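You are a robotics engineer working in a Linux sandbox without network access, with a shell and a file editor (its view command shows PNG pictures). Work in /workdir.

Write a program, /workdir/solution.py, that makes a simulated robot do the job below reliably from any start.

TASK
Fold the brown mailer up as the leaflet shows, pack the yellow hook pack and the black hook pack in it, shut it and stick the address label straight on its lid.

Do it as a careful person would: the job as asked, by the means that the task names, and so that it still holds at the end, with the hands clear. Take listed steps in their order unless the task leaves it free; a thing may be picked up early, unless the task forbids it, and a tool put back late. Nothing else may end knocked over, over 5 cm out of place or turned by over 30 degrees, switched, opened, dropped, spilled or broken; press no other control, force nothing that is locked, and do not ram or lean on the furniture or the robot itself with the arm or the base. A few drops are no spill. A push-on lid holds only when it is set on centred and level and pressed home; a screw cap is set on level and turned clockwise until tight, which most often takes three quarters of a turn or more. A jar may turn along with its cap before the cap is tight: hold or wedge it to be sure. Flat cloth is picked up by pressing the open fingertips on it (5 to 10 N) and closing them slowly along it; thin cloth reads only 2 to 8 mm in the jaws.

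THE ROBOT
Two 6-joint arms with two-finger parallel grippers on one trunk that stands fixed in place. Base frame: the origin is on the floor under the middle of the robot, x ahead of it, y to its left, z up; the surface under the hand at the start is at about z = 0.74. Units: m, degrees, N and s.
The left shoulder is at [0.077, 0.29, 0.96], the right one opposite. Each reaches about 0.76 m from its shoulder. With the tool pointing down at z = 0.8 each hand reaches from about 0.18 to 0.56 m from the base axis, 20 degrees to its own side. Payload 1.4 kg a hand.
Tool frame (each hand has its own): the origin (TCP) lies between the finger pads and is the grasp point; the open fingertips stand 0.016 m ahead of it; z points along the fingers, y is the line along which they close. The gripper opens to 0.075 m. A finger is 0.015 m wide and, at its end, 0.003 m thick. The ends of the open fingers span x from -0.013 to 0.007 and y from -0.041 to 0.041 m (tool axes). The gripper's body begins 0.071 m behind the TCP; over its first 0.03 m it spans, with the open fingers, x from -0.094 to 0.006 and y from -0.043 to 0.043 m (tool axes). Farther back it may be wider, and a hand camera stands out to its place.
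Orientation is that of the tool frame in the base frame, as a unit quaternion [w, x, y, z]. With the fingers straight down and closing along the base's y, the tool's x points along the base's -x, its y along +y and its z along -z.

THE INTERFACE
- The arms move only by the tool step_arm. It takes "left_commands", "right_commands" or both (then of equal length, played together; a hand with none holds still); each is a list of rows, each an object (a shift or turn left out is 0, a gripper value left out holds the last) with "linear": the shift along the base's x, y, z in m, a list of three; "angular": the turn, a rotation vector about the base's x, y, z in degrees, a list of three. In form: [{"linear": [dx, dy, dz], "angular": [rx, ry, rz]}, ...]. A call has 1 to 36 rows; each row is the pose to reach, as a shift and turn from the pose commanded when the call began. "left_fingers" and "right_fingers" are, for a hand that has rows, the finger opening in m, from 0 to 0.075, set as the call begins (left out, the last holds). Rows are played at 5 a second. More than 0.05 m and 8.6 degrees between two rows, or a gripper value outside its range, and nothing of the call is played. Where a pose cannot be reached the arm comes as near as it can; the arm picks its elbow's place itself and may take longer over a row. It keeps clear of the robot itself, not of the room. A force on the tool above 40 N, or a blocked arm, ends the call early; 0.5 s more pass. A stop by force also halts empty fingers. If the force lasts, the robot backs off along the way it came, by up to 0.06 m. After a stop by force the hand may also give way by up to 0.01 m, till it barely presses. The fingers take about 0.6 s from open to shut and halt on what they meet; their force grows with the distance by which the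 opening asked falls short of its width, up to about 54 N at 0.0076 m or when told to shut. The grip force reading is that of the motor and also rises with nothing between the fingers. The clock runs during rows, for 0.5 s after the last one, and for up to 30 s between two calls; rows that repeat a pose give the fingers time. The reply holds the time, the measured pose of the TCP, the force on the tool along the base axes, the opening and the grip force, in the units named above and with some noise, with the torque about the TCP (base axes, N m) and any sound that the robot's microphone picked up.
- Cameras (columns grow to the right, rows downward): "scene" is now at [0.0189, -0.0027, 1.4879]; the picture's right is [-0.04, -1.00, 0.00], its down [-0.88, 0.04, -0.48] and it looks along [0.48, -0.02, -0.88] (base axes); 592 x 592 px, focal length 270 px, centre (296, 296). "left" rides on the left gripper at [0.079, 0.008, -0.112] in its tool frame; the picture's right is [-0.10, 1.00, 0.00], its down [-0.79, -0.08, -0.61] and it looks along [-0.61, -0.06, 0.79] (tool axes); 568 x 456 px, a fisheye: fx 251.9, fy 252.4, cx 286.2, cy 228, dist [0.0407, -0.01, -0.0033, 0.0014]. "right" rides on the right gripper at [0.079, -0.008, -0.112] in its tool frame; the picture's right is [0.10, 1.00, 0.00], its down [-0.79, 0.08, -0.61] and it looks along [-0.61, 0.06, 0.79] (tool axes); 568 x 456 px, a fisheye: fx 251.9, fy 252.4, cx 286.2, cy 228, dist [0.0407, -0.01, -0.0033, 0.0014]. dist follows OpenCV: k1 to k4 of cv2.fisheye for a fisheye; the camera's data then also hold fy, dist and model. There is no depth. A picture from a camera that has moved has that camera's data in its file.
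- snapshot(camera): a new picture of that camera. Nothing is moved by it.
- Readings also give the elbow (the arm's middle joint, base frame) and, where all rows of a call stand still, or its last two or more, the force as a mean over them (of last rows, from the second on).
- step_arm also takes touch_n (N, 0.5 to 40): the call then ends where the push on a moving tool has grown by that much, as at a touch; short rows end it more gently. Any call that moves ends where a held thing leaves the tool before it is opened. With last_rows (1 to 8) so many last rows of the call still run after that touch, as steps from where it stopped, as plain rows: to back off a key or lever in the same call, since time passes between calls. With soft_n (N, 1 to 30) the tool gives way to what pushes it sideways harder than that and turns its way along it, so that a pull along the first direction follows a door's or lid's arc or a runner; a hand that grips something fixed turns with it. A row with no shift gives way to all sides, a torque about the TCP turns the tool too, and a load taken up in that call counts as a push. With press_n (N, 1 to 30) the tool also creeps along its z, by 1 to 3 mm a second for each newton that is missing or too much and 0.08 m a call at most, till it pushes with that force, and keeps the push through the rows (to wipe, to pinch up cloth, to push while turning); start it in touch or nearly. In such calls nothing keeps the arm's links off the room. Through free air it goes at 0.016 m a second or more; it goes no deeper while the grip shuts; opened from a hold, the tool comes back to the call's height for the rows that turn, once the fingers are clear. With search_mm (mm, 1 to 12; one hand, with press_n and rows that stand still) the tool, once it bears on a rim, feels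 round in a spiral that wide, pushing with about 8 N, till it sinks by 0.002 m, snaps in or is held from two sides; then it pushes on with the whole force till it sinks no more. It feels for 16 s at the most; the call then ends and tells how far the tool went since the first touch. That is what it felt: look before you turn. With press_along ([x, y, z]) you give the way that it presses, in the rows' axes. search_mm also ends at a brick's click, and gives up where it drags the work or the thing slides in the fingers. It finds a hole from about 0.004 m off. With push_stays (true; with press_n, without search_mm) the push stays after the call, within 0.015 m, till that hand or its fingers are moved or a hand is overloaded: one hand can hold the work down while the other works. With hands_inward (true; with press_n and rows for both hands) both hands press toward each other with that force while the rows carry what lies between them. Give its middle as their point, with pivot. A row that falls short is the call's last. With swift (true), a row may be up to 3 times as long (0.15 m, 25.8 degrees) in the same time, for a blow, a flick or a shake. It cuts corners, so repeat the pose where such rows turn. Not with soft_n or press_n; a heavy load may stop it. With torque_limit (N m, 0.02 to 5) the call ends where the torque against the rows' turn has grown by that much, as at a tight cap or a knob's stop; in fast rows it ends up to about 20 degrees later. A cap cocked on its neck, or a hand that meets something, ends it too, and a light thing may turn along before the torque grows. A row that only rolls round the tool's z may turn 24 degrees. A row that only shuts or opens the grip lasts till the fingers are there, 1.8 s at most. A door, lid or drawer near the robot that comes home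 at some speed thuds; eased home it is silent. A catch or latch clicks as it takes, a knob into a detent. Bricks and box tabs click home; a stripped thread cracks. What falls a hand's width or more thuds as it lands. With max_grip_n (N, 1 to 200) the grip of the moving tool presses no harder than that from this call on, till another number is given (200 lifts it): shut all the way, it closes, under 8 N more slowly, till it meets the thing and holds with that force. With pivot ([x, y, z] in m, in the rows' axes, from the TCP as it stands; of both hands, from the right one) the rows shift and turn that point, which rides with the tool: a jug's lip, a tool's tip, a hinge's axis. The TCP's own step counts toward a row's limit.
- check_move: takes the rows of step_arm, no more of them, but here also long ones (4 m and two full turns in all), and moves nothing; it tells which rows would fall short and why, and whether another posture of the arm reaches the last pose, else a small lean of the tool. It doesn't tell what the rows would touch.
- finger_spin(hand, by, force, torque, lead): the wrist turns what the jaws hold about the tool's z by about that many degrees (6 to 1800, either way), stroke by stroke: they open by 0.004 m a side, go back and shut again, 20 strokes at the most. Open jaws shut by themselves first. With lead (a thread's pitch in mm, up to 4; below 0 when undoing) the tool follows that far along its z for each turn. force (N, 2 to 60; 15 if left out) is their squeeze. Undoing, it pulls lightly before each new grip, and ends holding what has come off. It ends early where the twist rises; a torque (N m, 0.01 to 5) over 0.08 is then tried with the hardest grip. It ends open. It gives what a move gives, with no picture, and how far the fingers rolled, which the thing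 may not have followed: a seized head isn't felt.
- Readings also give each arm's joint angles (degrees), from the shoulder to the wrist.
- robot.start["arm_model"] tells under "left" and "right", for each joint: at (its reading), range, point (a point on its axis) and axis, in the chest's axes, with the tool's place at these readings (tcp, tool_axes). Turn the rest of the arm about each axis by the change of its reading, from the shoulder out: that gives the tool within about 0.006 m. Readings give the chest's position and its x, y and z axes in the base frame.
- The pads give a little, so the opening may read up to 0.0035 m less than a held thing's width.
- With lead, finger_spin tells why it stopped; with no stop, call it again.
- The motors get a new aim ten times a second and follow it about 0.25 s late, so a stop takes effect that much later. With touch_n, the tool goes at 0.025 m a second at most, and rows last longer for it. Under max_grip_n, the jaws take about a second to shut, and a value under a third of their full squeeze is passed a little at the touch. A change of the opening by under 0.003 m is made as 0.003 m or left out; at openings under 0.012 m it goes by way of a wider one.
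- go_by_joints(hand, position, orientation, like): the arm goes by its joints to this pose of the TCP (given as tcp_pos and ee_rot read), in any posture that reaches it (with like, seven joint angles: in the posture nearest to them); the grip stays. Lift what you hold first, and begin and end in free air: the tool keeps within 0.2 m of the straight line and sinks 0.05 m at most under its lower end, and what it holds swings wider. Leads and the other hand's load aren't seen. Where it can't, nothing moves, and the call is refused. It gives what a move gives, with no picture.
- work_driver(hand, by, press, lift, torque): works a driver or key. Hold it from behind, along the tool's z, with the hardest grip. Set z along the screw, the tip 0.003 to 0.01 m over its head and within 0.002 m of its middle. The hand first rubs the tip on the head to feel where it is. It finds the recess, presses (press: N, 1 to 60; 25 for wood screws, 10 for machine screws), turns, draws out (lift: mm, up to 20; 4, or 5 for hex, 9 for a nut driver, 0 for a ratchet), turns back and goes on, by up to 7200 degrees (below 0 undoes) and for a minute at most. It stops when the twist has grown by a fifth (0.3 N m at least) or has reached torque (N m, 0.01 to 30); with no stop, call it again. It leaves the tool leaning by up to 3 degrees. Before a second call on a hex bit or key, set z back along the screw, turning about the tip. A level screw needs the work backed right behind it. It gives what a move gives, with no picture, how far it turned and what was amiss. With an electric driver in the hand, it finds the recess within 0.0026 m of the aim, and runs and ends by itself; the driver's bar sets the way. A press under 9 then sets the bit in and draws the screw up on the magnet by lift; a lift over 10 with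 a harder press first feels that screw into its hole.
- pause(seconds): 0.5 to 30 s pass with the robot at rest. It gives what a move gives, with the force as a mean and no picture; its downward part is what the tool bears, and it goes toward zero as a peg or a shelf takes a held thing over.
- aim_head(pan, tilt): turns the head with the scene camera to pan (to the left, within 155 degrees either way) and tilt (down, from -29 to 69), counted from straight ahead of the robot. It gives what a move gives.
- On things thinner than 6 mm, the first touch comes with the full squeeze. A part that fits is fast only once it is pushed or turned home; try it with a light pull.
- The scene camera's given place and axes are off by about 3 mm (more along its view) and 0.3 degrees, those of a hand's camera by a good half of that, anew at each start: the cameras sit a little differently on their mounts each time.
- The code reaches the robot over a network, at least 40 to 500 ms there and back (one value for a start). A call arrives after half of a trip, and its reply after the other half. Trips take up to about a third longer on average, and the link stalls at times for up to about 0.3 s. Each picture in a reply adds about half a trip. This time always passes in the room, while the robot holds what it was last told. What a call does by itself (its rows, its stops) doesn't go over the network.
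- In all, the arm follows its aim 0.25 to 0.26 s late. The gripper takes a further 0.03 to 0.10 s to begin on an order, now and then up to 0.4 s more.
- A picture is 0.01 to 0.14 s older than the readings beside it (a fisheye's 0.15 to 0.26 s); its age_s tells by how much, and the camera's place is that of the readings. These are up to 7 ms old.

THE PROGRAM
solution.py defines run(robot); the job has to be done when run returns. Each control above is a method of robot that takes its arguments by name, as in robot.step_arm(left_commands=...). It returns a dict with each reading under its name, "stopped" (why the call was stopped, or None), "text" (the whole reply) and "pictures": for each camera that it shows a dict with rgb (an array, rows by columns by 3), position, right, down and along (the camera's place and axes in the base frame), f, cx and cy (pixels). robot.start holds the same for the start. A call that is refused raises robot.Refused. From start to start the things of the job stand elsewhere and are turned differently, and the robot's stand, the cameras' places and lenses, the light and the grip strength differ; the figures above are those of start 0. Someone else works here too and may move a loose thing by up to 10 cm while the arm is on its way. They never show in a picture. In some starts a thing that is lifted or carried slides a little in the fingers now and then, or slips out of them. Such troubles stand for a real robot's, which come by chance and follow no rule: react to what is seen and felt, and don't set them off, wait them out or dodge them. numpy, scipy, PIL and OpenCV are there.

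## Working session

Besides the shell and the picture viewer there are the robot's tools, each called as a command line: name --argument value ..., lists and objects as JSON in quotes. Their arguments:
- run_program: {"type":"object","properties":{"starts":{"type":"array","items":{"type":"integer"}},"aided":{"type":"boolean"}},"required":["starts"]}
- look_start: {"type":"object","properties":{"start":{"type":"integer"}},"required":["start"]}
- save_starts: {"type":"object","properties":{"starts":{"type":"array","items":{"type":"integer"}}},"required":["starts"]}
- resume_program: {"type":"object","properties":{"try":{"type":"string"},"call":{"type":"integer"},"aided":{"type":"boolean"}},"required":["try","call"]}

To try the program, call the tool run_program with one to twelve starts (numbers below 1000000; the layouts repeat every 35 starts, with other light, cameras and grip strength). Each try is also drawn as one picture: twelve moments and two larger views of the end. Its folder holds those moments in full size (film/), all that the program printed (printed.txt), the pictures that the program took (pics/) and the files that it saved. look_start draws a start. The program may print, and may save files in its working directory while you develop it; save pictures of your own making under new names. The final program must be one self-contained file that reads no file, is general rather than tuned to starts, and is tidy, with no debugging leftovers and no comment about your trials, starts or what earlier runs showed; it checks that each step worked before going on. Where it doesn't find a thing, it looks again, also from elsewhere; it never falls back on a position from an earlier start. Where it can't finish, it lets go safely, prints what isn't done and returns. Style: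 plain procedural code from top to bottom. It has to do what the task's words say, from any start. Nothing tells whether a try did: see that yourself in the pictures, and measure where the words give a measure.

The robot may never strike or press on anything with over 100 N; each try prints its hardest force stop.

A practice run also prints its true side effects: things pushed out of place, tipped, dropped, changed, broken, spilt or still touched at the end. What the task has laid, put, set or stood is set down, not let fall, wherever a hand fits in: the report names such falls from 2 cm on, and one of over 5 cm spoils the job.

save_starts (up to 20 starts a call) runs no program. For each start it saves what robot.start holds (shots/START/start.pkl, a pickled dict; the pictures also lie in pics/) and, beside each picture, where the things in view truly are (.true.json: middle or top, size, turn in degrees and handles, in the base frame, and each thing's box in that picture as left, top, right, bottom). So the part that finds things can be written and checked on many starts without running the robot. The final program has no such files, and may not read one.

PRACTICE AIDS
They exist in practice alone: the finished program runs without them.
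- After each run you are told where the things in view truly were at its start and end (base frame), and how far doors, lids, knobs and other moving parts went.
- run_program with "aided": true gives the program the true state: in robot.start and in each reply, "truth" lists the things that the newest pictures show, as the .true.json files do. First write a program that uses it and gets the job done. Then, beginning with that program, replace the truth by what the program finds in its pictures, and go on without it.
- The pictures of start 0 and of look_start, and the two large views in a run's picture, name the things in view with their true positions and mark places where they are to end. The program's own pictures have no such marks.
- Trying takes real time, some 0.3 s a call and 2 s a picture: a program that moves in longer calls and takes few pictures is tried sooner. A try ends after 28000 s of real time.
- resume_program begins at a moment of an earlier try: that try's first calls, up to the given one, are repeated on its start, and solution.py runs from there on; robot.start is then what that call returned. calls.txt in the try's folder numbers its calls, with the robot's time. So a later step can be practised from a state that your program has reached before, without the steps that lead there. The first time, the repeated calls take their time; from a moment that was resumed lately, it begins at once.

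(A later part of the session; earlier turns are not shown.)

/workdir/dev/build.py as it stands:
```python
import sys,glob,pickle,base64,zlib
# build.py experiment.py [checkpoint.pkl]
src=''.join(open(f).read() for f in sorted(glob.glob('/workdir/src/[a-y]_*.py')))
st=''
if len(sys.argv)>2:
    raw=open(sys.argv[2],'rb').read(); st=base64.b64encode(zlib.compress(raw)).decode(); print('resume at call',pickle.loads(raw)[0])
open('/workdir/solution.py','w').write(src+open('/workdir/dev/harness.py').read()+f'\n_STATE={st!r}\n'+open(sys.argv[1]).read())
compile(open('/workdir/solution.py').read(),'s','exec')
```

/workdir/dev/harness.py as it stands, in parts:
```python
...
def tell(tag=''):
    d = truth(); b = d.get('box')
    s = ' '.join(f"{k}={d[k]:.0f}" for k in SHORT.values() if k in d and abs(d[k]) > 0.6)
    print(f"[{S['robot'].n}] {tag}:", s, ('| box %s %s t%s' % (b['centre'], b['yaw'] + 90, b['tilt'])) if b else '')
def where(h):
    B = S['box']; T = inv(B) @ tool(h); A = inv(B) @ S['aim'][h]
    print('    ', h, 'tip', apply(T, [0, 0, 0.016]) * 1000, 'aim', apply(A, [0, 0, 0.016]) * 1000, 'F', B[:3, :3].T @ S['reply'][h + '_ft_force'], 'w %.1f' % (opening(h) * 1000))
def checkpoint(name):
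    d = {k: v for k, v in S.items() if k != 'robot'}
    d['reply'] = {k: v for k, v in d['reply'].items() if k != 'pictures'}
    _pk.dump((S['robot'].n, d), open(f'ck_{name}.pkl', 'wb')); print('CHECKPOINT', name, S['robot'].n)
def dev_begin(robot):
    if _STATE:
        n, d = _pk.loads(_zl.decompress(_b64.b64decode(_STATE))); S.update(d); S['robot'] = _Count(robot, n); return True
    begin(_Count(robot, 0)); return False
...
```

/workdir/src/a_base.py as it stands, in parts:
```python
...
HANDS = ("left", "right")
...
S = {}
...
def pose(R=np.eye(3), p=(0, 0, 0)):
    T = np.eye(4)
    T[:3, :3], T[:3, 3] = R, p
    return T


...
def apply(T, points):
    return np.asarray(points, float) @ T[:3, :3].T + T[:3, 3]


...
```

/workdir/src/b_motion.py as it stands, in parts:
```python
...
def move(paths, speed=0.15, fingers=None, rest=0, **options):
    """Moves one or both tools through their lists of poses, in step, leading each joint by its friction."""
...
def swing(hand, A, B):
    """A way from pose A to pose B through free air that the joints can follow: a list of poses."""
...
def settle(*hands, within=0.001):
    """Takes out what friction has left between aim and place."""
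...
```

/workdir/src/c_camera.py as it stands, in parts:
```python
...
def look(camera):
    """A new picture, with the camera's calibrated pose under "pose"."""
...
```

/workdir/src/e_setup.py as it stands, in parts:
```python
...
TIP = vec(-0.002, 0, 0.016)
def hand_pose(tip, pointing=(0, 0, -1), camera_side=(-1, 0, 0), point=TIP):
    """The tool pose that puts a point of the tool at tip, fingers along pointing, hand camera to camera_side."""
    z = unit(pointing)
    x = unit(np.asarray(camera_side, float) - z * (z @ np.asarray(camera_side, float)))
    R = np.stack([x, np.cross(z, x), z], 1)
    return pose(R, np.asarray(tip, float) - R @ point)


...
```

View /workdir/dev/m.png

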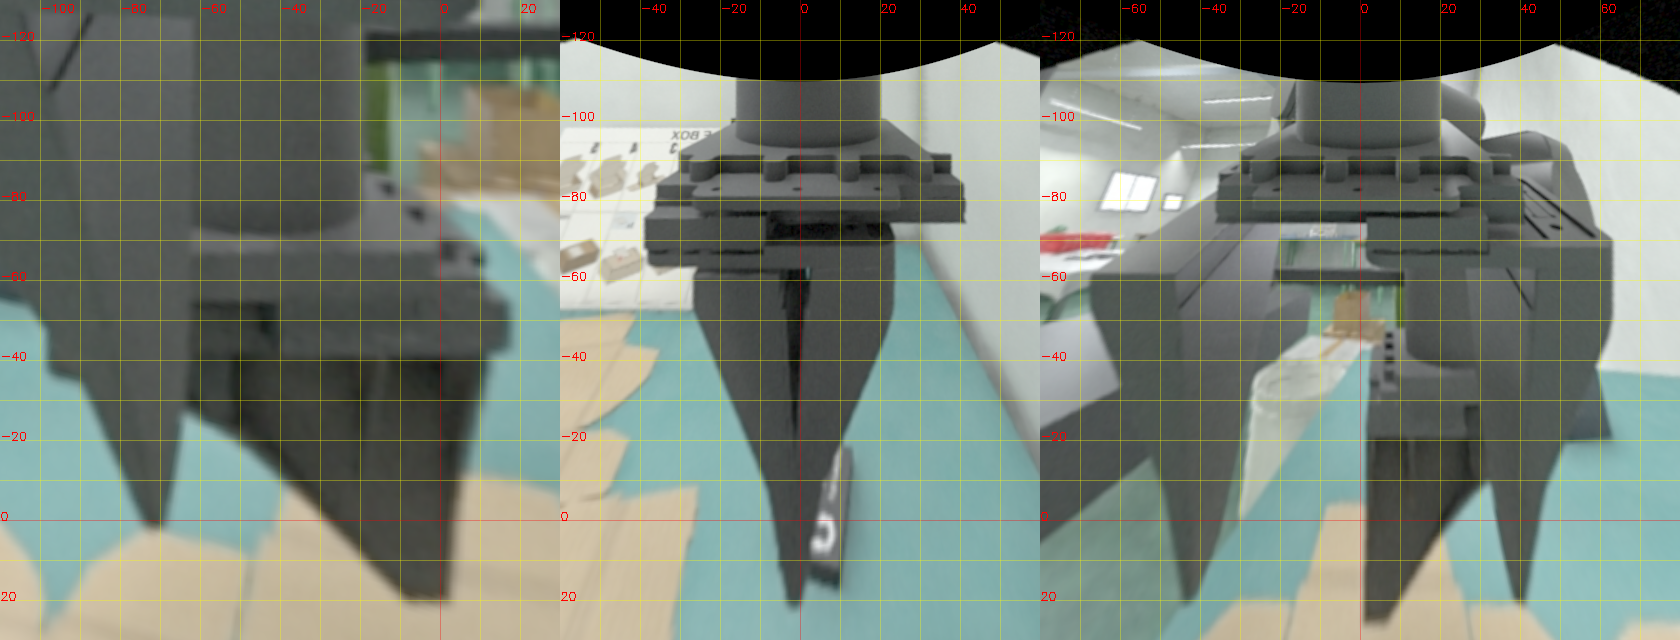

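```bash
cd /workdir; sed -i 's/^TIP = .*/TIP = vec(0.0015, 0, 0.016)/' src/e_setup.py; sed -i 's/\[0, 0, 0.016\]/TIP/g' dev/harness.py; cat > dev/x2.py <<'E'
def run(robot):
    dev_begin(robot); robot=S['robot']; B=S['box']
    def lower(p,tilt,w):
        T=hand_pose(p,(np.sin(np.radians(tilt)),0,-np.cos(np.radians(tilt))),(0,-1,0))
        sgn=-np.sign(T[0,1])
        return B@T@pose(p=(0,-sgn*(w/2+0.001),0))
    hold=lambda z:B@hand_pose((0.03,0.05,z),(0.0,-0.6,-1),(0,1,0))
    w=0.03
    move({'left':swing('left',S['aim']['left'],hold(0.03)),'right':swing('right',S['aim']['right'],lower((-0.128,-0.04,0.02),35,w))},fingers={'right':w},rest=1)
    settle(*HANDS)
    for z in (0.008,0.004,0.002,0,-0.002,-0.004,-0.008):
        move({'left':hold(z),'right':lower((-0.128,-0.04,max(z-0.003,-0.004)),35,w)},speed=0.03,rest=2); where('left'); where('right')
    look('scene');look('right'); tell('down')
    for u in (-0.12,-0.116,-0.112):
        move({'right':lower((u,-0.04,-0.001),35,w)},speed=0.03,rest=2); where('right'); tell('push')
    look('right')
    for a in (5,10,20,30,45):
        r=0.055
        move({'right':lower((-0.0565-r*np.cos(np.radians(a)),-0.04,r*np.sin(np.radians(a))),35,w)},speed=0.03,rest=2); where('right'); tell(a)
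    look('right');look('scene')
    move({'right':lower((-0.14,-0.04,0.05),35,w)},speed=0.05,rest=2); tell('rel')
    robot.pause(seconds=3); tell('3s')
    checkpoint('a')
E
python3 dev/build.py dev/x2.py runs/008_start0/ck_cal.pkl
```

```text
resume at call 35
```

resume_program --try "008_start0" --call 35 --aided true

```text
start 0: the program ran to its end; ended at 106 s after 25 calls; force stops 0; side effects: sample box is still touched; picture: runs/009_start0/film.png
truly, at the start (base frame, m): brown mailer middle [0.391, 0.018, 0.741], turned -100.0 degrees; hook pack middle [0.32, 0.259, 0.749], turned -74.0 degrees; brown mailer inside top [0.395, 0.017, 0.743], turned -100.0 degrees; hook pack middle [0.467, 0.33, 0.749], turned 12.0 degrees; address label middle [0.5, -0.372, 0.815], turned -109.0 degrees; brown mailer right front ear middle [0.287, -0.075, 0.741], turned to -0.0 degrees (shut 90.0, open 0.0); brown mailer right outer wall middle [0.37, -0.099, 0.741], turned to -0.0 degrees (shut 90.0, open 0.0); brown mailer right wall top middle [0.364, -0.133, 0.741], turned to 0.0 degrees (shut 90.0, open 0.0); brown mailer right inner wall middle [0.358, -0.165, 0.741], turned to 0.0 degrees (shut 90.0, open 0.0); brown mailer front wall middle [0.306, 0.033, 0.741], turned to 0.0 degrees (shut 90.0, open 0.0); brown mailer right back ear middle [0.456, -0.106, 0.741], turned to 0.0 degrees (shut 90.0, open 0.0); brown mailer left front ear middle [0.327, 0.141, 0.741], turned to -0.0 degrees (shut 90.0, open 0.0); brown mailer back wall middle [0.477, 0.002, 0.741], turned to -0.0 degrees (shut 90.0, open 0.0); brown mailer left outer wall middle [0.413, 0.135, 0.741], turned to -0.0 degrees (shut 90.0, open 0.0); brown mailer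 left wall top middle [0.419, 0.168, 0.741], turned to 0.0 degrees (shut 90.0, open 0.0); brown mailer left inner wall middle [0.425, 0.201, 0.741], turned to 0.0 degrees (shut 90.0, open 0.0)
truly, at the end (base frame, m): brown mailer middle [0.396, 0.015, 0.741], turned -98.0 degrees; hook pack middle [0.32, 0.259, 0.749], turned -74.0 degrees; brown mailer inside top [0.4, 0.014, 0.743], turned -98.0 degrees; hook pack middle [0.467, 0.33, 0.749], turned 12.0 degrees; address label middle [0.5, -0.372, 0.815], turned -109.0 degrees; brown mailer left outer wall middle [0.413, 0.133, 0.742], turned to 0.0 degrees (shut 90.0, open 0.0); brown mailer left back ear middle [0.496, 0.111, 0.742], turned to 0.0 degrees (shut 90.0, open 0.0); brown mailer back wall middle [0.482, 0.002, 0.741], turned to 0.0 degrees (shut 90.0, open 0.0); brown mailer front wall middle [0.31, 0.027, 0.742], turned to 0.0 degrees (shut 90.0, open 0.0); brown mailer left wall top middle [0.418, 0.166, 0.742], turned to -0.0 degrees (shut 90.0, open 0.0); brown mailer right front ear middle [0.295, -0.081, 0.742], turned to 0.0 degrees (shut 90.0, open 0.0); brown mailer left front ear middle [0.327, 0.136, 0.742], turned to 0.0 degrees (shut 90.0, open 0.0); brown mailer left inner wall middle [0.423, 0.199, 0.742], turned to -0.0 degrees (shut 90.0, open 0.0); brown mailer left lid wing middle [0.581, 0.088, 0.742], turned to 0.0 degrees (shut 90.0, open 0.0); brown mailer lid middle [0.566, -0.01, 0.741], turned to -0.0 degrees (shut 90.0, open 0.0); brown mailer right outer wall middle [0.378, -0.103, 0.742], turned to -0.0 degrees (shut 90.0, open 0.0)
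truly, parts that move: brown mailer right front ear turns from 90 (shut) to 0 (open) degrees: -0 at the start, -0 to -0 on the way, 0 at the end; brown mailer right outer wall turns from 90 (shut) to 0 (open) degrees: -0 at the start, -0 to -0 on the way, -0 at the end; brown mailer right wall top turns from 90 (shut) to 0 (open) degrees: 0 at the start, 0 to 0 on the way, 0 at the end; brown mailer right inner wall turns from 90 (shut) to 0 (open) degrees: 0 at the start, 0 to 0 on the way, 0 at the end; brown mailer front wall turns from 90 (shut) to 0 (open) degrees: 0 at the start, 0 to 0 on the way, 0 at the end; brown mailer right back ear turns from 90 (shut) to 0 (open) degrees: 0 at the start, 0 to 0 on the way, 0 at the end; brown mailer left front ear turns from 90 (shut) to 0 (open) degrees: -0 at the start, -0 to -0 on the way, 0 at the end; brown mailer back wall turns from 90 (shut) to 0 (open) degrees: -0 at the start, -0 to -0 on the way, 0 at the end
     left tip [28.2 49.   7.4] aim [30. 50.  8.] F [-0.5 -0.2  1.1] w 0.0
     right tip [-115.3  -42.9   14.4] aim [-114.9  -40.    14.2] F [ 0.5 -2.4  2.8] w 29.9
     left tip [28.8 48.7  3.9] aim [30. 50.  4.] F [-1.3  1.4  2.2] w 0.0
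     right tip [-114.9  -43.1   14.1] aim [-114.9  -40.    10.2] F [-0.6 -1.3  4.2] w 29.9
     left tip [28.8 48.5  3.6] aim [30. 50.  2.] F [-0.2  1.9  3.7] w 0.0
     right tip [-115.   -43.1   14. ] aim [-114.9  -40.     8.2] F [-0.7 -0.7  4.9] w 29.9
     left tip [28.9 48.7  3.3] aim [30. 50.  0.] F [-1.2  0.9  5. ] w 0.0
     right tip [-114.8  -43.1   14.1] aim [-114.9  -40.     6.2] F [-0.4 -1.2  5.5] w 29.9
     left tip [29.  48.7  3.1] aim [30. 50. -2.] F [-1.4  0.9  4.8] w 0.0
     right tip [-113.7  -43.4   14.1] aim [-114.9  -40.     5.2] F [-1.8 -3.3  8. ] w 29.9
     left tip [29.  48.5  3.1] aim [30. 50. -4.] F [0.1 0.8 5. ] w 0.0
     right tip [-114.   -43.3   14.1] aim [-114.9  -40.     5.2] F [-0.9 -2.6  6.1] w 29.9
     left tip [28.8 48.8  2.6] aim [30. 50. -8.] F [-2.8  1.5  7.7] w 0.0
     right tip [-113.9  -43.3   14.1] aim [-114.9  -40.     5.2] F [-1.4 -2.6  7.3] w 29.9
[47] down:  | box [0.391, 0.018, 0.741] -10.0 t0
     right tip [-108.   -41.2   14.5] aim [-106.9  -40.     8.2] F [-2.1 -1.1  1.6] w 29.9
[48] push:  | box [0.391, 0.018, 0.741] -10.0 t0
     right tip [-102.9  -38.1   14.6] aim [-102.9  -40.     8.2] F [-1.1 -1.1  0.7] w 29.9
[49] push:  | box [0.393, 0.017, 0.741] -10.0 t0
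     right tip [-100.   -38.    14.4] aim [-98.9 -40.    8.2] F [-1.7 -1.1  1.5] w 29.9
[50] push:  | box [0.395, 0.015, 0.741] -9.0 t0
     right tip [-99.3 -39.7  14.7] aim [-98.2 -40.   14. ] F [-0.5  1.7 -1.5] w 29.9
[52] 5:  | box [0.396, 0.015, 0.741] -8.0 t0
     right tip [-98.6 -41.3  17.7] aim [-97.6 -40.   18.7] F [-0.5  0.2 -2.8] w 29.9
[53] 10:  | box [0.396, 0.015, 0.741] -8.0 t0
     right tip [-95.8 -40.2  27.8] aim [-95.1 -40.   28. ] F [-0.4  0.3 -2. ] w 29.9
[54] 20:  | box [0.396, 0.015, 0.741] -8.0 t0
     right tip [-90.3 -39.8  36.9] aim [-91.  -40.   36.7] F [-1.  -0.7 -1.9] w 29.9
[55] 30:  | box [0.396, 0.015, 0.741] -8.0 t0
     right tip [-82.  -39.8  48.5] aim [-82.3 -40.   48.1] F [-0.9 -0.1 -1.5] w 29.9
[56] 45:  | box [0.396, 0.015, 0.741] -8.0 t0
[59] rel:  | box [0.396, 0.015, 0.741] -8.0 t0
[60] 3s:  | box [0.396, 0.015, 0.741] -8.0 t0
CHECKPOINT a 60
```

```bash
cd /workdir; cat > dev/show.py <<'E'
import sys,glob,cv2,numpy as np,os
# show.py run [cam] [from:to] ; montage of the run's pictures
run=sys.argv[1]; cam=sys.argv[2] if len(sys.argv)>2 else 'all'
fs=[f for f in sorted(glob.glob(f'/workdir/runs/{run}*/pics/*.png')) if not os.path.basename(f).startswith('000') and (cam=='all' or cam in os.path.basename(f) or (cam=='hand' and 'scene' not in f))]
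if len(sys.argv)>3: fs=eval('fs['+sys.argv[3]+']') if ':' in sys.argv[3] else [fs[int(i)] for i in sys.argv[3].split(',')]
ims=[]
for f in fs:
    im=cv2.imread(f)
    if 'scene' in f:
        c=[int(x) for x in os.environ.get('C','285,290,95').split(',')]
        im=cv2.resize(im[c[1]-c[2]:c[1]+c[2],c[0]-c[2]*5//4:c[0]+c[2]*5//4],(480,384),interpolation=cv2.INTER_CUBIC)
    else: im=im[::-1,::-1][60:444,44:524]
    im=(255*(im/255.)**0.75).astype(np.uint8).copy()
    cv2.putText(im,os.path.basename(f)[:-4],(5,18),0,0.6,(0,0,255),2); ims.append(im)
n=min(len(ims),3 if len(ims) in (3,5,6,9) else 4)
while len(ims)%n: ims.append(np.zeros_like(ims[0]))
M=np.vstack([np.hstack(ims[i:i+n]) for i in range(0,len(ims),n)])
if M.shape[1]>1500: M=cv2.resize(M,None,fx=1500/M.shape[1],fy=1500/M.shape[1],interpolation=cv2.INTER_AREA)
cv2.imwrite('/workdir/dev/m.png',M); print(len(fs))
E
ls runs/009_start0/pics | head -30; python3 dev/show.py 009 all -5:
```

```text
059_scene.json
059_scene.png
060_right.json
060_right.png
064_right.json
064_right.png
072_right.json
072_right.png
073_scene.json
073_scene.png
5
```

View /workdir/dev/m.png

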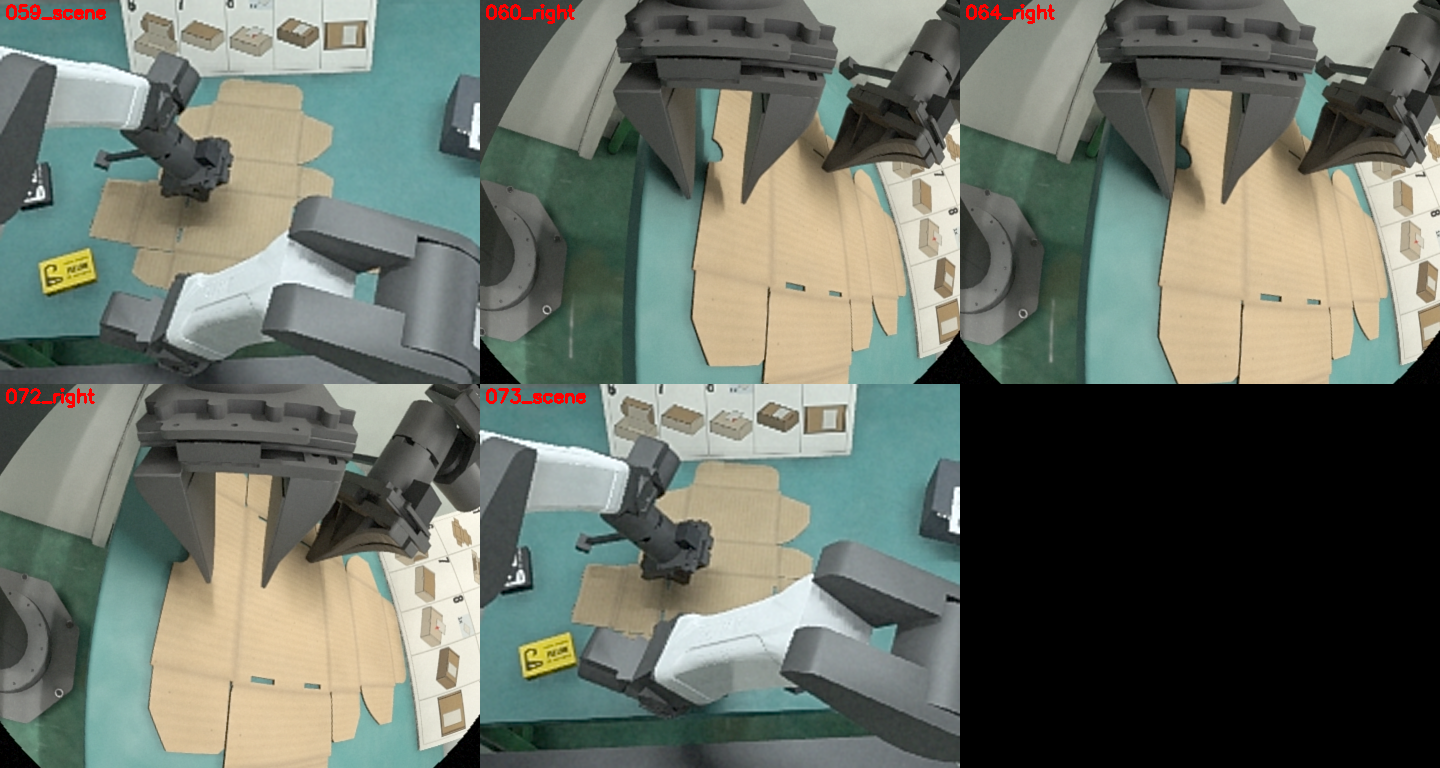

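```bash
cd /workdir; cat > dev/x2.py <<'E'
def run(robot):
    dev_begin(robot); robot=S['robot']; B=S['box']
    def lower(p,tilt,w):
        T=hand_pose(p,(np.sin(np.radians(tilt)),0,-np.cos(np.radians(tilt))),(0,-1,0))
        sgn=-np.sign(T[0,1])
        return B@T@pose(p=(0,-sgn*(w/2+0.001),0))
    hold=lambda z:B@hand_pose((0.03,0.025,z),(-0.2,-0.3,-1),(0,1,0))
    w=0.03;v=0.025;tilt=40
    move({'left':swing('left',S['aim']['left'],hold(0.03)),'right':swing('right',S['aim']['right'],lower((-0.128,v,0.02),tilt,w))},fingers={'right':w},rest=1)
    move({'left':hold(-0.03),'right':lower((-0.128,v,0.001),tilt,w)},speed=0.04,rest=2); where('left'); where('right')
    look('scene');look('right'); tell('down')
    for u in (-0.12,-0.112,-0.104):
        move({'right':lower((u,v,0.001),tilt,w)},speed=0.03,rest=2); where('right'); tell('push')
    look('right')
    for a in (5,10,20,30,45):
        r=0.048
        move({'right':lower((-0.0565-r*np.cos(np.radians(a)),v,0.003+r*np.sin(np.radians(a))),tilt,w)},speed=0.03,rest=2); where('right'); tell(a)
    look('right');look('scene')
    move({'right':lower((-0.14,v,0.05),tilt,w)},speed=0.05,rest=2); tell('rel')
    robot.pause(seconds=3); tell('3s')
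    checkpoint('a')
E
python3 dev/build.py dev/x2.py runs/008_start0/ck_cal.pkl
```

```text
resume at call 35
```

resume_program --try "008_start0" --call 35 --aided true

```text
start 0: the program ran to its end; ended at 97 s after 17 calls; force stops 0; side effects: sample box is still touched; picture: runs/010_start0/film.png
truly, at the start (base frame, m): brown mailer middle [0.391, 0.018, 0.741], turned -100.0 degrees; hook pack middle [0.32, 0.259, 0.749], turned -74.0 degrees; brown mailer inside top [0.395, 0.017, 0.743], turned -100.0 degrees; hook pack middle [0.467, 0.33, 0.749], turned 12.0 degrees; address label middle [0.5, -0.372, 0.815], turned -109.0 degrees; brown mailer right front ear middle [0.287, -0.075, 0.741], turned to -0.0 degrees (shut 90.0, open 0.0); brown mailer right outer wall middle [0.37, -0.099, 0.741], turned to -0.0 degrees (shut 90.0, open 0.0); brown mailer right wall top middle [0.364, -0.133, 0.741], turned to 0.0 degrees (shut 90.0, open 0.0); brown mailer right inner wall middle [0.358, -0.165, 0.741], turned to 0.0 degrees (shut 90.0, open 0.0); brown mailer front wall middle [0.306, 0.033, 0.741], turned to 0.0 degrees (shut 90.0, open 0.0); brown mailer right back ear middle [0.456, -0.106, 0.741], turned to 0.0 degrees (shut 90.0, open 0.0); brown mailer left front ear middle [0.327, 0.141, 0.741], turned to -0.0 degrees (shut 90.0, open 0.0); brown mailer back wall middle [0.477, 0.002, 0.741], turned to -0.0 degrees (shut 90.0, open 0.0); brown mailer left outer wall middle [0.413, 0.135, 0.741], turned to -0.0 degrees (shut 90.0, open 0.0); brown mailer left wall top middle [0.419, 0.168, 0.741], turned to 0.0 degrees (shut 90.0, open 0.0); brown mailer left inner wall middle [0.425, 0.201, 0.741], turned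 to 0.0 degrees (shut 90.0, open 0.0)
truly, at the end (base frame, m): brown mailer middle [0.392, 0.017, 0.741], turned -100.0 degrees; hook pack middle [0.32, 0.259, 0.749], turned -74.0 degrees; brown mailer inside top [0.396, 0.016, 0.743], turned -100.0 degrees; hook pack middle [0.467, 0.33, 0.749], turned 12.0 degrees; address label middle [0.5, -0.372, 0.815], turned -109.0 degrees; brown mailer back wall middle [0.478, 0.002, 0.742], turned to 0.0 degrees (shut 90.0, open 0.0); brown mailer front wall middle [0.307, 0.033, 0.742], turned to -0.0 degrees (shut 90.0, open 0.0); brown mailer left outer wall middle [0.413, 0.134, 0.742], turned to 0.0 degrees (shut 90.0, open 0.0); brown mailer left back ear middle [0.496, 0.11, 0.742], turned to 0.0 degrees (shut 90.0, open 0.0); brown mailer left front ear middle [0.327, 0.141, 0.742], turned to 0.0 degrees (shut 90.0, open 0.0); brown mailer left wall top middle [0.419, 0.168, 0.742], turned to -0.0 degrees (shut 90.0, open 0.0); brown mailer lid middle [0.562, -0.013, 0.742], turned to -0.0 degrees (shut 90.0, open 0.0); brown mailer right front ear middle [0.288, -0.076, 0.742], turned to 0.0 degrees (shut 90.0, open 0.0); brown mailer right back ear middle [0.457, -0.106, 0.742], turned to 0.0 degrees (shut 90.0, open 0.0); brown mailer left inner wall middle [0.425, 0.2, 0.742], turned to -0.0 degrees (shut 90.0, open 0.0); brown mailer right outer wall middle [0.371, -0.1, 0.742], turned to 0.0 degrees (shut 90.0, open 0.0)
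truly, parts that move: brown mailer right front ear turns from 90 (shut) to 0 (open) degrees: -0 at the start, -0 to -0 on the way, 0 at the end; brown mailer right outer wall turns from 90 (shut) to 0 (open) degrees: -0 at the start, -0 to -0 on the way, 0 at the end; brown mailer right wall top turns from 90 (shut) to 0 (open) degrees: 0 at the start, 0 to 0 on the way, 0 at the end; brown mailer right inner wall turns from 90 (shut) to 0 (open) degrees: 0 at the start, 0 to 0 on the way, 0 at the end; brown mailer front wall turns from 90 (shut) to 0 (open) degrees: 0 at the start, 0 to 0 on the way, -0 at the end; brown mailer right back ear turns from 90 (shut) to 0 (open) degrees: 0 at the start, 0 to 0 on the way, 0 at the end; brown mailer left front ear turns from 90 (shut) to 0 (open) degrees: -0 at the start, -0 to -0 on the way, 0 at the end; brown mailer back wall turns from 90 (shut) to 0 (open) degrees: -0 at the start, -0 to -0 on the way, 0 at the end
  ! 37 right hand out of reach, approached as far as the arm can: row 9 (row 9: the arm would meet the robot's body; short by 0.003 m and 0.0 degrees)
     left tip [29.5 23.  -1.2] aim [ 30.  25. -30.] F [-4.9  3.1 13.7] w 0.0
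     right tip [-115.    25.2   15.9] aim [-115.    25.2   15.9] F [ 0.2 -0.3  2.5] w 29.9
[39] down:  | box [0.391, 0.018, 0.741] -10.0 t0
     right tip [-111.8   24.7   15.6] aim [-107.7   25.    11.3] F [-3.  -0.3  6.5] w 29.9
[40] push:  | box [0.391, 0.018, 0.741] -10.0 t0
     right tip [-110.6   25.1   15.7] aim [-99.7  25.   11.3] F [-5.9 -0.5  6.6] w 29.9
[41] push:  | box [0.391, 0.018, 0.741] -10.0 t0
     right tip [-107.6   26.1   15.4] aim [-91.7  25.   11.3] F [-6.9  0.1  7.4] w 29.9
[42] push:  | box [0.391, 0.018, 0.741] -10.0 t0
     right tip [-103.8   25.4   16.5] aim [-92.1  25.   17.5] F [-3.4  0.6  2.2] w 30.2
[44] 5:  | box [0.392, 0.017, 0.741] -10.0 t0
     right tip [-103.8   24.6   16.7] aim [-91.5  25.   21.6] F [-3.8  2.8  0.6] w 30.2
[45] 10:  | box [0.392, 0.017, 0.741] -10.0 t0
     right tip [-103.2   21.3   17.3] aim [-89.3  25.   29.7] F [-2.6  2.7 -2.9] w 30.2
[46] 20:  | box [0.392, 0.017, 0.741] -10.0 t0
     right tip [-88.3  19.   27.9] aim [-85.8  25.   37.3] F [-0.5  1.  -1.5] w 29.9
[47] 30:  | box [0.392, 0.017, 0.741] -10.0 t0
     right tip [-82.6  20.8  37. ] aim [-78.2  25.   47.2] F [ 0.4  0.8 -1.9] w 29.9
[48] 45:  | box [0.392, 0.017, 0.741] -10.0 t0
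[51] rel:  | box [0.392, 0.017, 0.741] -10.0 t0
[52] 3s:  | box [0.392, 0.017, 0.741] -10.0 t0
CHECKPOINT a 52
```

```bash
cd /workdir; cat > dev/x2.py <<'E'
def run(robot):
    dev_begin(robot); robot=S['robot']; B=S['box']
    def lower(p,tilt,w):
        T=hand_pose(p,(0,np.sin(np.radians(tilt)),-np.cos(np.radians(tilt))),(-1,0,0))
        sgn=-np.sign(T[1,1])
        return B@T@pose(p=(0,sgn*(w/2),0))
    hold=lambda z:B@hand_pose((0.0,0.02,z),(0,-0.3,-1),(0,1,0))
    w=0.04
    move({'left':swing('left',S['aim']['left'],hold(0.03)),'right':swing('right',S['aim']['right'],lower((0,-0.228,0.03),0,w))},fingers={'right':w},rest=1)
    move({'left':hold(-0.03)},speed=0.04)
    for tilt,wv in ((12,0.04),(30,0.04),(55,0.04)):
        move({'right':[lower((0,-0.232,0.03),tilt,w),lower((0,-0.228,0.01),tilt,w)]},speed=0.1)
        move({'right':lower((0,-0.228,-0.002),tilt,w)},speed=0.03,rest=1); print('TILT',tilt); where('right')
        move({'right':lower((0,-0.204,0.0),tilt,w)},speed=0.03,rest=1); where('right'); look('right');look('scene'); tell('push')
        for z in (0.006,0.012,0.018,0.026,0.036):
            move({'right':lower((0,-0.204+z*0.15,z),tilt,w)},speed=0.02,rest=1); where('right'); tell(z)
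        look('right')
    checkpoint('a')
E
python3 dev/build.py dev/x2.py runs/008_start0/ck_cal.pkl
```

```text
resume at call 35
```

resume_program --try "008_start0" --call 35 --aided true

```text
start 0: the program ran to its end; ended at 117 s after 35 calls; force stops 0; side effects: sample box is still touched; picture: runs/011_start0/film.png
truly, at the start (base frame, m): brown mailer middle [0.391, 0.018, 0.741], turned -100.0 degrees; hook pack middle [0.32, 0.259, 0.749], turned -74.0 degrees; brown mailer inside top [0.395, 0.017, 0.743], turned -100.0 degrees; hook pack middle [0.467, 0.33, 0.749], turned 12.0 degrees; address label middle [0.5, -0.372, 0.815], turned -109.0 degrees; brown mailer right front ear middle [0.287, -0.075, 0.741], turned to -0.0 degrees (shut 90.0, open 0.0); brown mailer right outer wall middle [0.37, -0.099, 0.741], turned to -0.0 degrees (shut 90.0, open 0.0); brown mailer right wall top middle [0.364, -0.133, 0.741], turned to 0.0 degrees (shut 90.0, open 0.0); brown mailer right inner wall middle [0.358, -0.165, 0.741], turned to 0.0 degrees (shut 90.0, open 0.0); brown mailer front wall middle [0.306, 0.033, 0.741], turned to 0.0 degrees (shut 90.0, open 0.0); brown mailer right back ear middle [0.456, -0.106, 0.741], turned to 0.0 degrees (shut 90.0, open 0.0); brown mailer left front ear middle [0.327, 0.141, 0.741], turned to -0.0 degrees (shut 90.0, open 0.0); brown mailer back wall middle [0.477, 0.002, 0.741], turned to -0.0 degrees (shut 90.0, open 0.0); brown mailer left outer wall middle [0.413, 0.135, 0.741], turned to -0.0 degrees (shut 90.0, open 0.0); brown mailer left wall top middle [0.419, 0.168, 0.741], turned to 0.0 degrees (shut 90.0, open 0.0); brown mailer left inner wall middle [0.425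, 0.201, 0.741], turned to 0.0 degrees (shut 90.0, open 0.0)
truly, at the end (base frame, m): brown mailer middle [0.392, 0.018, 0.741], turned -100.0 degrees; hook pack middle [0.32, 0.259, 0.749], turned -74.0 degrees; brown mailer inside top [0.395, 0.017, 0.743], turned -100.0 degrees; hook pack middle [0.467, 0.33, 0.749], turned 12.0 degrees; address label middle [0.5, -0.372, 0.815], turned -109.0 degrees; brown mailer right inner wall middle [0.358, -0.166, 0.741], turned to -0.0 degrees (shut 90.0, open 0.0); brown mailer right wall top middle [0.364, -0.133, 0.741], turned to -0.0 degrees (shut 90.0, open 0.0); brown mailer front wall middle [0.306, 0.033, 0.741], turned to 0.0 degrees (shut 90.0, open 0.0); brown mailer left outer wall middle [0.413, 0.135, 0.741], turned to 0.0 degrees (shut 90.0, open 0.0); brown mailer back wall middle [0.477, 0.002, 0.741], turned to 0.0 degrees (shut 90.0, open 0.0); brown mailer right outer wall middle [0.37, -0.1, 0.741], turned to 0.0 degrees (shut 90.0, open 0.0); brown mailer left front ear middle [0.327, 0.141, 0.741], turned to 0.0 degrees (shut 90.0, open 0.0); brown mailer left back ear middle [0.496, 0.11, 0.741], turned to 0.0 degrees (shut 90.0, open 0.0); brown mailer left wall top middle [0.419, 0.168, 0.741], turned to -0.0 degrees (shut 90.0, open 0.0); brown mailer right back ear middle [0.456, -0.106, 0.741], turned to 0.0 degrees (shut 90.0, open 0.0); brown mailer right front ear middle [0.287, -0.075, 0.742], turned to 0.0 degrees (shut 90.0, open 0.0)
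truly, parts that move: brown mailer right front ear turns from 90 (shut) to 0 (open) degrees: -0 at the start, -0 to -0 on the way, 0 at the end; brown mailer right outer wall turns from 90 (shut) to 0 (open) degrees: -0 at the start, -0 to -0 on the way, 0 at the end; brown mailer right wall top turns from 90 (shut) to 0 (open) degrees: 0 at the start, 0 to 0 on the way, -0 at the end; brown mailer right inner wall turns from 90 (shut) to 0 (open) degrees: 0 at the start, 0 to 0 on the way, -0 at the end; brown mailer front wall turns from 90 (shut) to 0 (open) degrees: 0 at the start, 0 to 0 on the way, 0 at the end; brown mailer right back ear turns from 90 (shut) to 0 (open) degrees: 0 at the start, 0 to 0 on the way, 0 at the end; brown mailer left front ear turns from 90 (shut) to 0 (open) degrees: -0 at the start, -0 to -0 on the way, 0 at the end; brown mailer back wall turns from 90 (shut) to 0 (open) degrees: -0 at the start, -0 to -0 on the way, 0 at the end
6.9] aim [  -0.  -221.8    7.8] F [ 0.3  0.2 -2.7] w 40.0
[44] 0.012:  | box [0.391, 0.018, 0.741] -10.0 t0
     right tip [   0.2 -224.7   12.4] aim [   0.  -220.9   13.8] F [-0.2 -0.2 -1.8] w 40.0
[45] 0.018:  | box [0.391, 0.018, 0.741] -10.0 t0
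     right tip [   1.5 -222.7   21. ] aim [   0.  -219.7   21.8] F [ 1.  -1.2 -1.7] w 40.0
[46] 0.026:  | box [0.391, 0.018, 0.741] -10.0 t0
     right tip [   0.7 -222.3   30.7] aim [  -0.  -218.2   31.8] F [-0.6  0.1 -2.1] w 40.0
[47] 0.036:  | box [0.391, 0.018, 0.741] -10.0 t0
TILT 30
     right tip [  -2.4 -247.1   11.1] aim [  -0.  -245.3  -12. ] F [-4.8 -7.2 22.6] w 39.7
     right tip [  -1.6 -243.7   10.4] aim [   0.  -221.3  -10. ] F [ -2.  -14.4  22.5] w 40.3
[53] push:  | box [0.391, 0.018, 0.741] -10.0 t0
     right tip [  -1.8 -243.6   10.7] aim [   0.  -220.4   -4. ] F [  0.5 -12.1  16. ] w 40.3
[54] 0.006:  | box [0.391, 0.018, 0.741] -10.0 t0
     right tip [   6.9 -221.9   11.6] aim [   0.  -219.5    2. ] F [ 0.3 -1.2  5.5] w 40.0
[55] 0.012:  | box [0.391, 0.018, 0.741] -10.0 t0
     right tip [   7.  -221.9   11.9] aim [   0.  -218.6    8. ] F [ 0.9 -1.5  1.5] w 40.0
[56] 0.018:  | box [0.391, 0.018, 0.741] -10.0 t0
     right tip [   3.6 -219.9   15.4] aim [   0.  -217.4   16. ] F [-0.5 -0.4 -0.8] w 40.0
[57] 0.026:  | box [0.391, 0.018, 0.741] -10.0 t0
     right tip [   2.2 -218.5   24.2] aim [   0.  -215.9   26. ] F [ 0.7 -0.8 -2.1] w 40.0
[58] 0.036:  | box [0.391, 0.018, 0.741] -10.0 t0
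  ! 61 the right forearm leant on something, up to 12 N
TILT 55
     right tip [  -0.3 -236.3   17.3] aim [   0.  -239.5  -18.4] F [-4.5 -8.8 18.2] w 39.1
     right tip [   5.9 -216.7   17.3] aim [   0.  -215.5  -16.4] F [ -1.6 -11.6  13.2] w 39.4
[64] push:  | box [0.392, 0.018, 0.741] -10.0 t0
     right tip [   5.9 -215.    17. ] aim [   0.  -214.6  -10.4] F [ 0.7 -9.4  9.6] w 39.4
[65] 0.006:  | box [0.392, 0.018, 0.741] -10.0 t0
     right tip [   5.3 -213.3   17.6] aim [   0.  -213.7   -4.4] F [ 1.2 -6.6  7.3] w 39.7
[66] 0.012:  | box [0.392, 0.018, 0.741] -10.0 t0
     right tip [   5.2 -212.5   18.1] aim [   0.  -212.8    1.6] F [ 1.8 -6.4  5.6] w 39.7
[67] 0.018:  | box [0.392, 0.018, 0.741] -10.0 t0
     right tip [   4.1 -210.9   18.3] aim [   0.  -211.6    9.6] F [ 2.9 -2.9 -0.1] w 40.0
[68] 0.026:  | box [0.392, 0.018, 0.741] -10.0 t0
     right tip [  -2.4 -208.3   22. ] aim [   0.  -210.1   19.6] F [ 2.1 -1.6 -3.4] w 40.0
[69] 0.036:  | box [0.392, 0.018, 0.741] -10.0 t0
CHECKPOINT a 70
```

```bash
cd /workdir; python3 - <<'E'
s=open('dev/x2.py').read()
s=s.replace("pose(p=(0,sgn*(w/2),0))","pose(p=(0,-sgn*(w/2),0))").replace("((12,0.04),(30,0.04),(55,0.04))","((12,0.04),(30,0.04),(48,0.04))")
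s=s.replace("        return B@T@","        S['pt']=TIP+[0,sgn*w/2,0]\n        return B@T@")
s=s.replace("lower((0,-0.228,-0.002),tilt,w)","lower((0,-0.228,-0.001),tilt,w)")
open('dev/x2.py','w').write(s)
s=open('dev/harness.py').read()
s=s.replace("apply(T, TIP)","apply(T, pt)").replace("apply(A, TIP)","apply(A, pt)").replace("def where(h):\n","def where(h, pt=None):\n    pt = S.get('pt', TIP) if pt is None else pt\n").replace("'    ', h,","' ', h[0],")
open('dev/harness.py','w').write(s)
E
python3 dev/build.py dev/x2.py runs/008_start0/ck_cal.pkl
```

```text
resume at call 35
```

resume_program --try "008_start0" --call 35 --aided true

```text
start 0: the program ran to its end; ended at 116 s after 35 calls; force stops 0; side effects: sample box is still touched; picture: runs/012_start0/film.png
truly, at the start (base frame, m): brown mailer middle [0.391, 0.018, 0.741], turned -100.0 degrees; hook pack middle [0.32, 0.259, 0.749], turned -74.0 degrees; brown mailer inside top [0.395, 0.017, 0.743], turned -100.0 degrees; hook pack middle [0.467, 0.33, 0.749], turned 12.0 degrees; address label middle [0.5, -0.372, 0.815], turned -109.0 degrees; brown mailer right front ear middle [0.287, -0.075, 0.741], turned to -0.0 degrees (shut 90.0, open 0.0); brown mailer right outer wall middle [0.37, -0.099, 0.741], turned to -0.0 degrees (shut 90.0, open 0.0); brown mailer right wall top middle [0.364, -0.133, 0.741], turned to 0.0 degrees (shut 90.0, open 0.0); brown mailer right inner wall middle [0.358, -0.165, 0.741], turned to 0.0 degrees (shut 90.0, open 0.0); brown mailer front wall middle [0.306, 0.033, 0.741], turned to 0.0 degrees (shut 90.0, open 0.0); brown mailer right back ear middle [0.456, -0.106, 0.741], turned to 0.0 degrees (shut 90.0, open 0.0);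 brown mailer left front ear middle [0.327, 0.141, 0.741], turned to -0.0 degrees (shut 90.0, open 0.0); brown mailer back wall middle [0.477, 0.002, 0.741], turned to -0.0 degrees (shut 90.0, open 0.0); brown mailer left outer wall middle [0.413, 0.135, 0.741], turned to -0.0 degrees (shut 90.0, open 0.0); brown mailer left wall top middle [0.419, 0.168, 0.741], turned to 0.0 degrees (shut 90.0, open 0.0); brown mailer left inner wall middle [0.425, 0.201, 0.741], turned to 0.0 degrees (shut 90.0, open 0.0)
truly, at the end (base frame, m): brown mailer middle [0.393, 0.019, 0.741], turned -100.0 degrees; hook pack middle [0.32, 0.259, 0.749], turned -74.0 degrees; brown mailer inside top [0.397, 0.018, 0.743], turned -100.0 degrees; hook pack middle [0.467, 0.33, 0.749], turned 12.0 degrees; address label middle [0.5, -0.372, 0.815], turned -109.0 degrees; brown mailer right inner wall middle [0.359, -0.164, 0.743], turned to 0.7 degrees (shut 90.0, open 0.0); brown mailer right wall top middle [0.365, -0.131, 0.742], turned to 0.9 degrees (shut 90.0, open 0.0); brown mailer front wall middle [0.307, 0.035, 0.742], turned to 0.0 degrees (shut 90.0, open 0.0); brown mailer back wall middle [0.478, 0.003, 0.742], turned to 0.0 degrees (shut 90.0, open 0.0); brown mailer left outer wall middle [0.414, 0.136, 0.742], turned to 0.1 degrees (shut 90.0, open 0.0); brown mailer right outer wall middle [0.371, -0.098, 0.742], turned to 0.5 degrees (shut 90.0, open 0.0); brown mailer left front ear middle [0.328, 0.143, 0.742], turned to 0.0 degrees (shut 90.0, open 0.0); brown mailer left back ear middle [0.497, 0.112, 0.742], turned to 0.0 degrees (shut 90.0, open 0.0); brown mailer left wall top middle [0.42, 0.169, 0.742], turned to -0.0 degrees (shut 90.0, open 0.0); brown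 mailer right back ear middle [0.457, -0.105, 0.742], turned to 0.0 degrees (shut 90.0, open 0.0); brown mailer right front ear middle [0.288, -0.073, 0.742], turned to 0.0 degrees (shut 90.0, open 0.0)
truly, parts that move: brown mailer right front ear turns from 90 (shut) to 0 (open) degrees: -0 at the start, -0 to -0 on the way, 0 at the end; brown mailer right outer wall turns from 90 (shut) to 0 (open) degrees: -0 at the start, -0 to 8.6 on the way, 0.5 at the end; brown mailer right wall top turns from 90 (shut) to 0 (open) degrees: 0 at the start, 0 to 5.7 on the way, 0.9 at the end; brown mailer right inner wall turns from 90 (shut) to 0 (open) degrees: 0 at the start, 0 to 5.1 on the way, 0.7 at the end; brown mailer front wall turns from 90 (shut) to 0 (open) degrees: 0 at the start, 0 to 0 on the way, 0 at the end; brown mailer right back ear turns from 90 (shut) to 0 (open) degrees: 0 at the start, 0 to 0 on the way, 0 at the end; brown mailer left front ear turns from 90 (shut) to 0 (open) degrees: -0 at the start, -0 to -0 on the way, 0 at the end; brown mailer back wall turns from 90 (shut) to 0 (open) degrees: -0 at the start, -0 to -0 on the way, 0 at the end
[43] 0.006:  | box [0.391, 0.018, 0.741] -10.0 t0
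  r tip [  -1.3 -215.2    9.2] aim [   0.  -202.2   12. ] F [ 1.1 -2.6 -2.2] w 40.3
[44] 0.012: ro=2 rt=1 | box [0.391, 0.018, 0.741] -10.0 t0
  r tip [  -1.4 -214.9   14.9] aim [   0.  -201.3   18. ] F [ 0.3 -3.1 -1.4] w 40.3
[45] 0.018: ro=4 rt=2 ri=2 | box [0.391, 0.018, 0.741] -10.0 t0
  r tip [  -1.3 -213.7   23.5] aim [   0.  -200.1   26. ] F [ 0.5 -4.3 -2.4] w 40.3
[46] 0.026: ro=6 rt=4 ri=3 | box [0.391, 0.018, 0.741] -10.0 t0
  r tip [  -1.2 -211.5   33.5] aim [  -0.  -198.6   36. ] F [ 0.2 -3.2 -1.8] w 40.3
[47] 0.036: ro=9 rt=6 ri=5 | box [0.391, 0.018, 0.741] -10.0 t0
TILT 30
  r tip [  -4.  -229.4    1.9] aim [  -0. -228.   -1.] F [-2.4 -1.3  6.3] w 40.0
  r tip [   0.4 -216.1    2. ] aim [  -0. -204.   -0.] F [-1.7 -7.   8. ] w 40.3
[53] push:  | box [0.391, 0.018, 0.741] -10.0 t0
  r tip [   0.4 -216.     2.9] aim [  -0.  -203.1    6. ] F [ 0.3 -4.3 -1. ] w 40.3
[54] 0.006:  | box [0.392, 0.018, 0.741] -10.0 t0
  r tip [   0.6 -215.9    8.9] aim [  -0.  -202.2   12. ] F [ 0.4 -4.2 -1.6] w 40.3
[55] 0.012: ro=2 rt=1 ri=1 | box [0.392, 0.018, 0.741] -10.0 t0
  r tip [   0.5 -215.5   12.1] aim [  -0.  -201.3   18. ] F [ 0.  -4.7 -1.7] w 40.3
[56] 0.018: ro=3 rt=2 ri=1 | box [0.392, 0.018, 0.741] -10.0 t0
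  r tip [   0.4 -214.4   20.9] aim [   0.  -200.1   26. ] F [ 0.4 -3.8 -2.1] w 40.3
[57] 0.026: ro=4 rt=4 ri=4 | box [0.392, 0.018, 0.741] -10.0 t0
  r tip [  -2.4 -202.7   33.6] aim [   0.  -198.6   36. ] F [ 1.  -1.5 -1.6] w 40.0
[58] 0.036:  | box [0.392, 0.018, 0.741] -10.0 t0
TILT 48
  r tip [  -5.3 -228.5    1.9] aim [  -0. -228.   -1.] F [-1.6 -2.1  4.4] w 40.0
  r tip [   1.4 -214.8    2.1] aim [  -0. -204.   -0.] F [ 1.8 -8.3  3.2] w 40.0
[64] push:  | box [0.393, 0.019, 0.741] -10.0 t0
  r tip [   0.7 -215.2    2.6] aim [  -0.  -203.1    6. ] F [ 0.9 -5.9  0.4] w 40.3
[65] 0.006:  | box [0.393, 0.019, 0.741] -10.0 t0
  r tip [   0.2 -214.9    3.9] aim [   0.  -202.2   12. ] F [ 2.3 -5.4 -3.2] w 40.3
[66] 0.012:  | box [0.393, 0.019, 0.741] -10.0 t0
  r tip [  -2.5 -205.2   13.8] aim [  -0.  -201.3   18. ] F [ 2.5 -0.8 -2.4] w 40.0
[67] 0.018: rt=1 ri=1 | box [0.393, 0.019, 0.741] -10.0 t0
  r tip [  -1.3 -202.6   22.2] aim [  -0.  -200.1   26. ] F [ 0.8  0.7 -2.1] w 40.0
[68] 0.026: rt=1 ri=1 | box [0.393, 0.019, 0.741] -10.0 t0
  r tip [   0.4 -200.3   33.4] aim [   0.  -198.6   36. ] F [ 0.4 -0.  -2.2] w 40.0
[69] 0.036: rt=1 ri=1 | box [0.393, 0.019, 0.741] -10.0 t0
CHECKPOINT a 70
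```

```bash
cd /workdir; head -30 runs/012_start0/printed.txt | cut -c1-110; python3 dev/show.py 012 right
```

```text
TILT 12
  r tip [  -0.6 -227.7    1.7] aim [   0. -228.   -1.] F [ 0.8 -1.6  5.7] w 40.0
  r tip [  -1.5 -215.5    1.9] aim [   0. -204.    0.] F [-2.  -4.4  4.2] w 40.3
[42] push:  | box [0.391, 0.018, 0.741] -10.0 t0
  r tip [  -1.5 -215.5    3.2] aim [   0.  -203.1    6. ] F [ 1.6 -3.  -1.2] w 40.3
[43] 0.006:  | box [0.391, 0.018, 0.741] -10.0 t0
  r tip [  -1.3 -215.2    9.2] aim [   0.  -202.2   12. ] F [ 1.1 -2.6 -2.2] w 40.3
[44] 0.012: ro=2 rt=1 | box [0.391, 0.018, 0.741] -10.0 t0
  r tip [  -1.4 -214.9   14.9] aim [   0.  -201.3   18. ] F [ 0.3 -3.1 -1.4] w 40.3
[45] 0.018: ro=4 rt=2 ri=2 | box [0.391, 0.018, 0.741] -10.0 t0
  r tip [  -1.3 -213.7   23.5] aim [   0.  -200.1   26. ] F [ 0.5 -4.3 -2.4] w 40.3
[46] 0.026: ro=6 rt=4 ri=3 | box [0.391, 0.018, 0.741] -10.0 t0
  r tip [  -1.2 -211.5   33.5] aim [  -0.  -198.6   36. ] F [ 0.2 -3.2 -1.8] w 40.3
[47] 0.036: ro=9 rt=6 ri=5 | box [0.391, 0.018, 0.741] -10.0 t0
TILT 30
  r tip [  -4.  -229.4    1.9] aim [  -0. -228.   -1.] F [-2.4 -1.3  6.3] w 40.0
  r tip [   0.4 -216.1    2. ] aim [  -0. -204.   -0.] F [-1.7 -7.   8. ] w 40.3
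[53] push:  | box [0.391, 0.018, 0.741] -10.0 t0
  r tip [   0.4 -216.     2.9] aim [  -0.  -203.1    6. ] F [ 0.3 -4.3 -1. ] w 40.3
[54] 0.006:  | box [0.392, 0.018, 0.741] -10.0 t0
  r tip [   0.6 -215.9    8.9] aim [  -0.  -202.2   12. ] F [ 0.4 -4.2 -1.6] w 40.3
[55] 0.012: ro=2 rt=1 ri=1 | box [0.392, 0.018, 0.741] -10.0 t0
  r tip [   0.5 -215.5   12.1] aim [  -0.  -201.3   18. ] F [ 0.  -4.7 -1.7] w 40.3
[56] 0.018: ro=3 rt=2 ri=1 | box [0.392, 0.018, 0.741] -10.0 t0
  r tip [   0.4 -214.4   20.9] aim [   0.  -200.1   26. ] F [ 0.4 -3.8 -2.1] w 40.3
[57] 0.026: ro=4 rt=4 ri=4 | box [0.392, 0.018, 0.741] -10.0 t0
  r tip [  -2.4 -202.7   33.6] aim [   0.  -198.6   36. ] F [ 1.  -1.5 -1.6] w 40.0
[58] 0.036:  | box [0.392, 0.018, 0.741] -10.0 t0
TILT 48
  r tip [  -5.3 -228.5    1.9] aim [  -0. -228.   -1.] F [-1.6 -2.1  4.4] w 40.0
6
```

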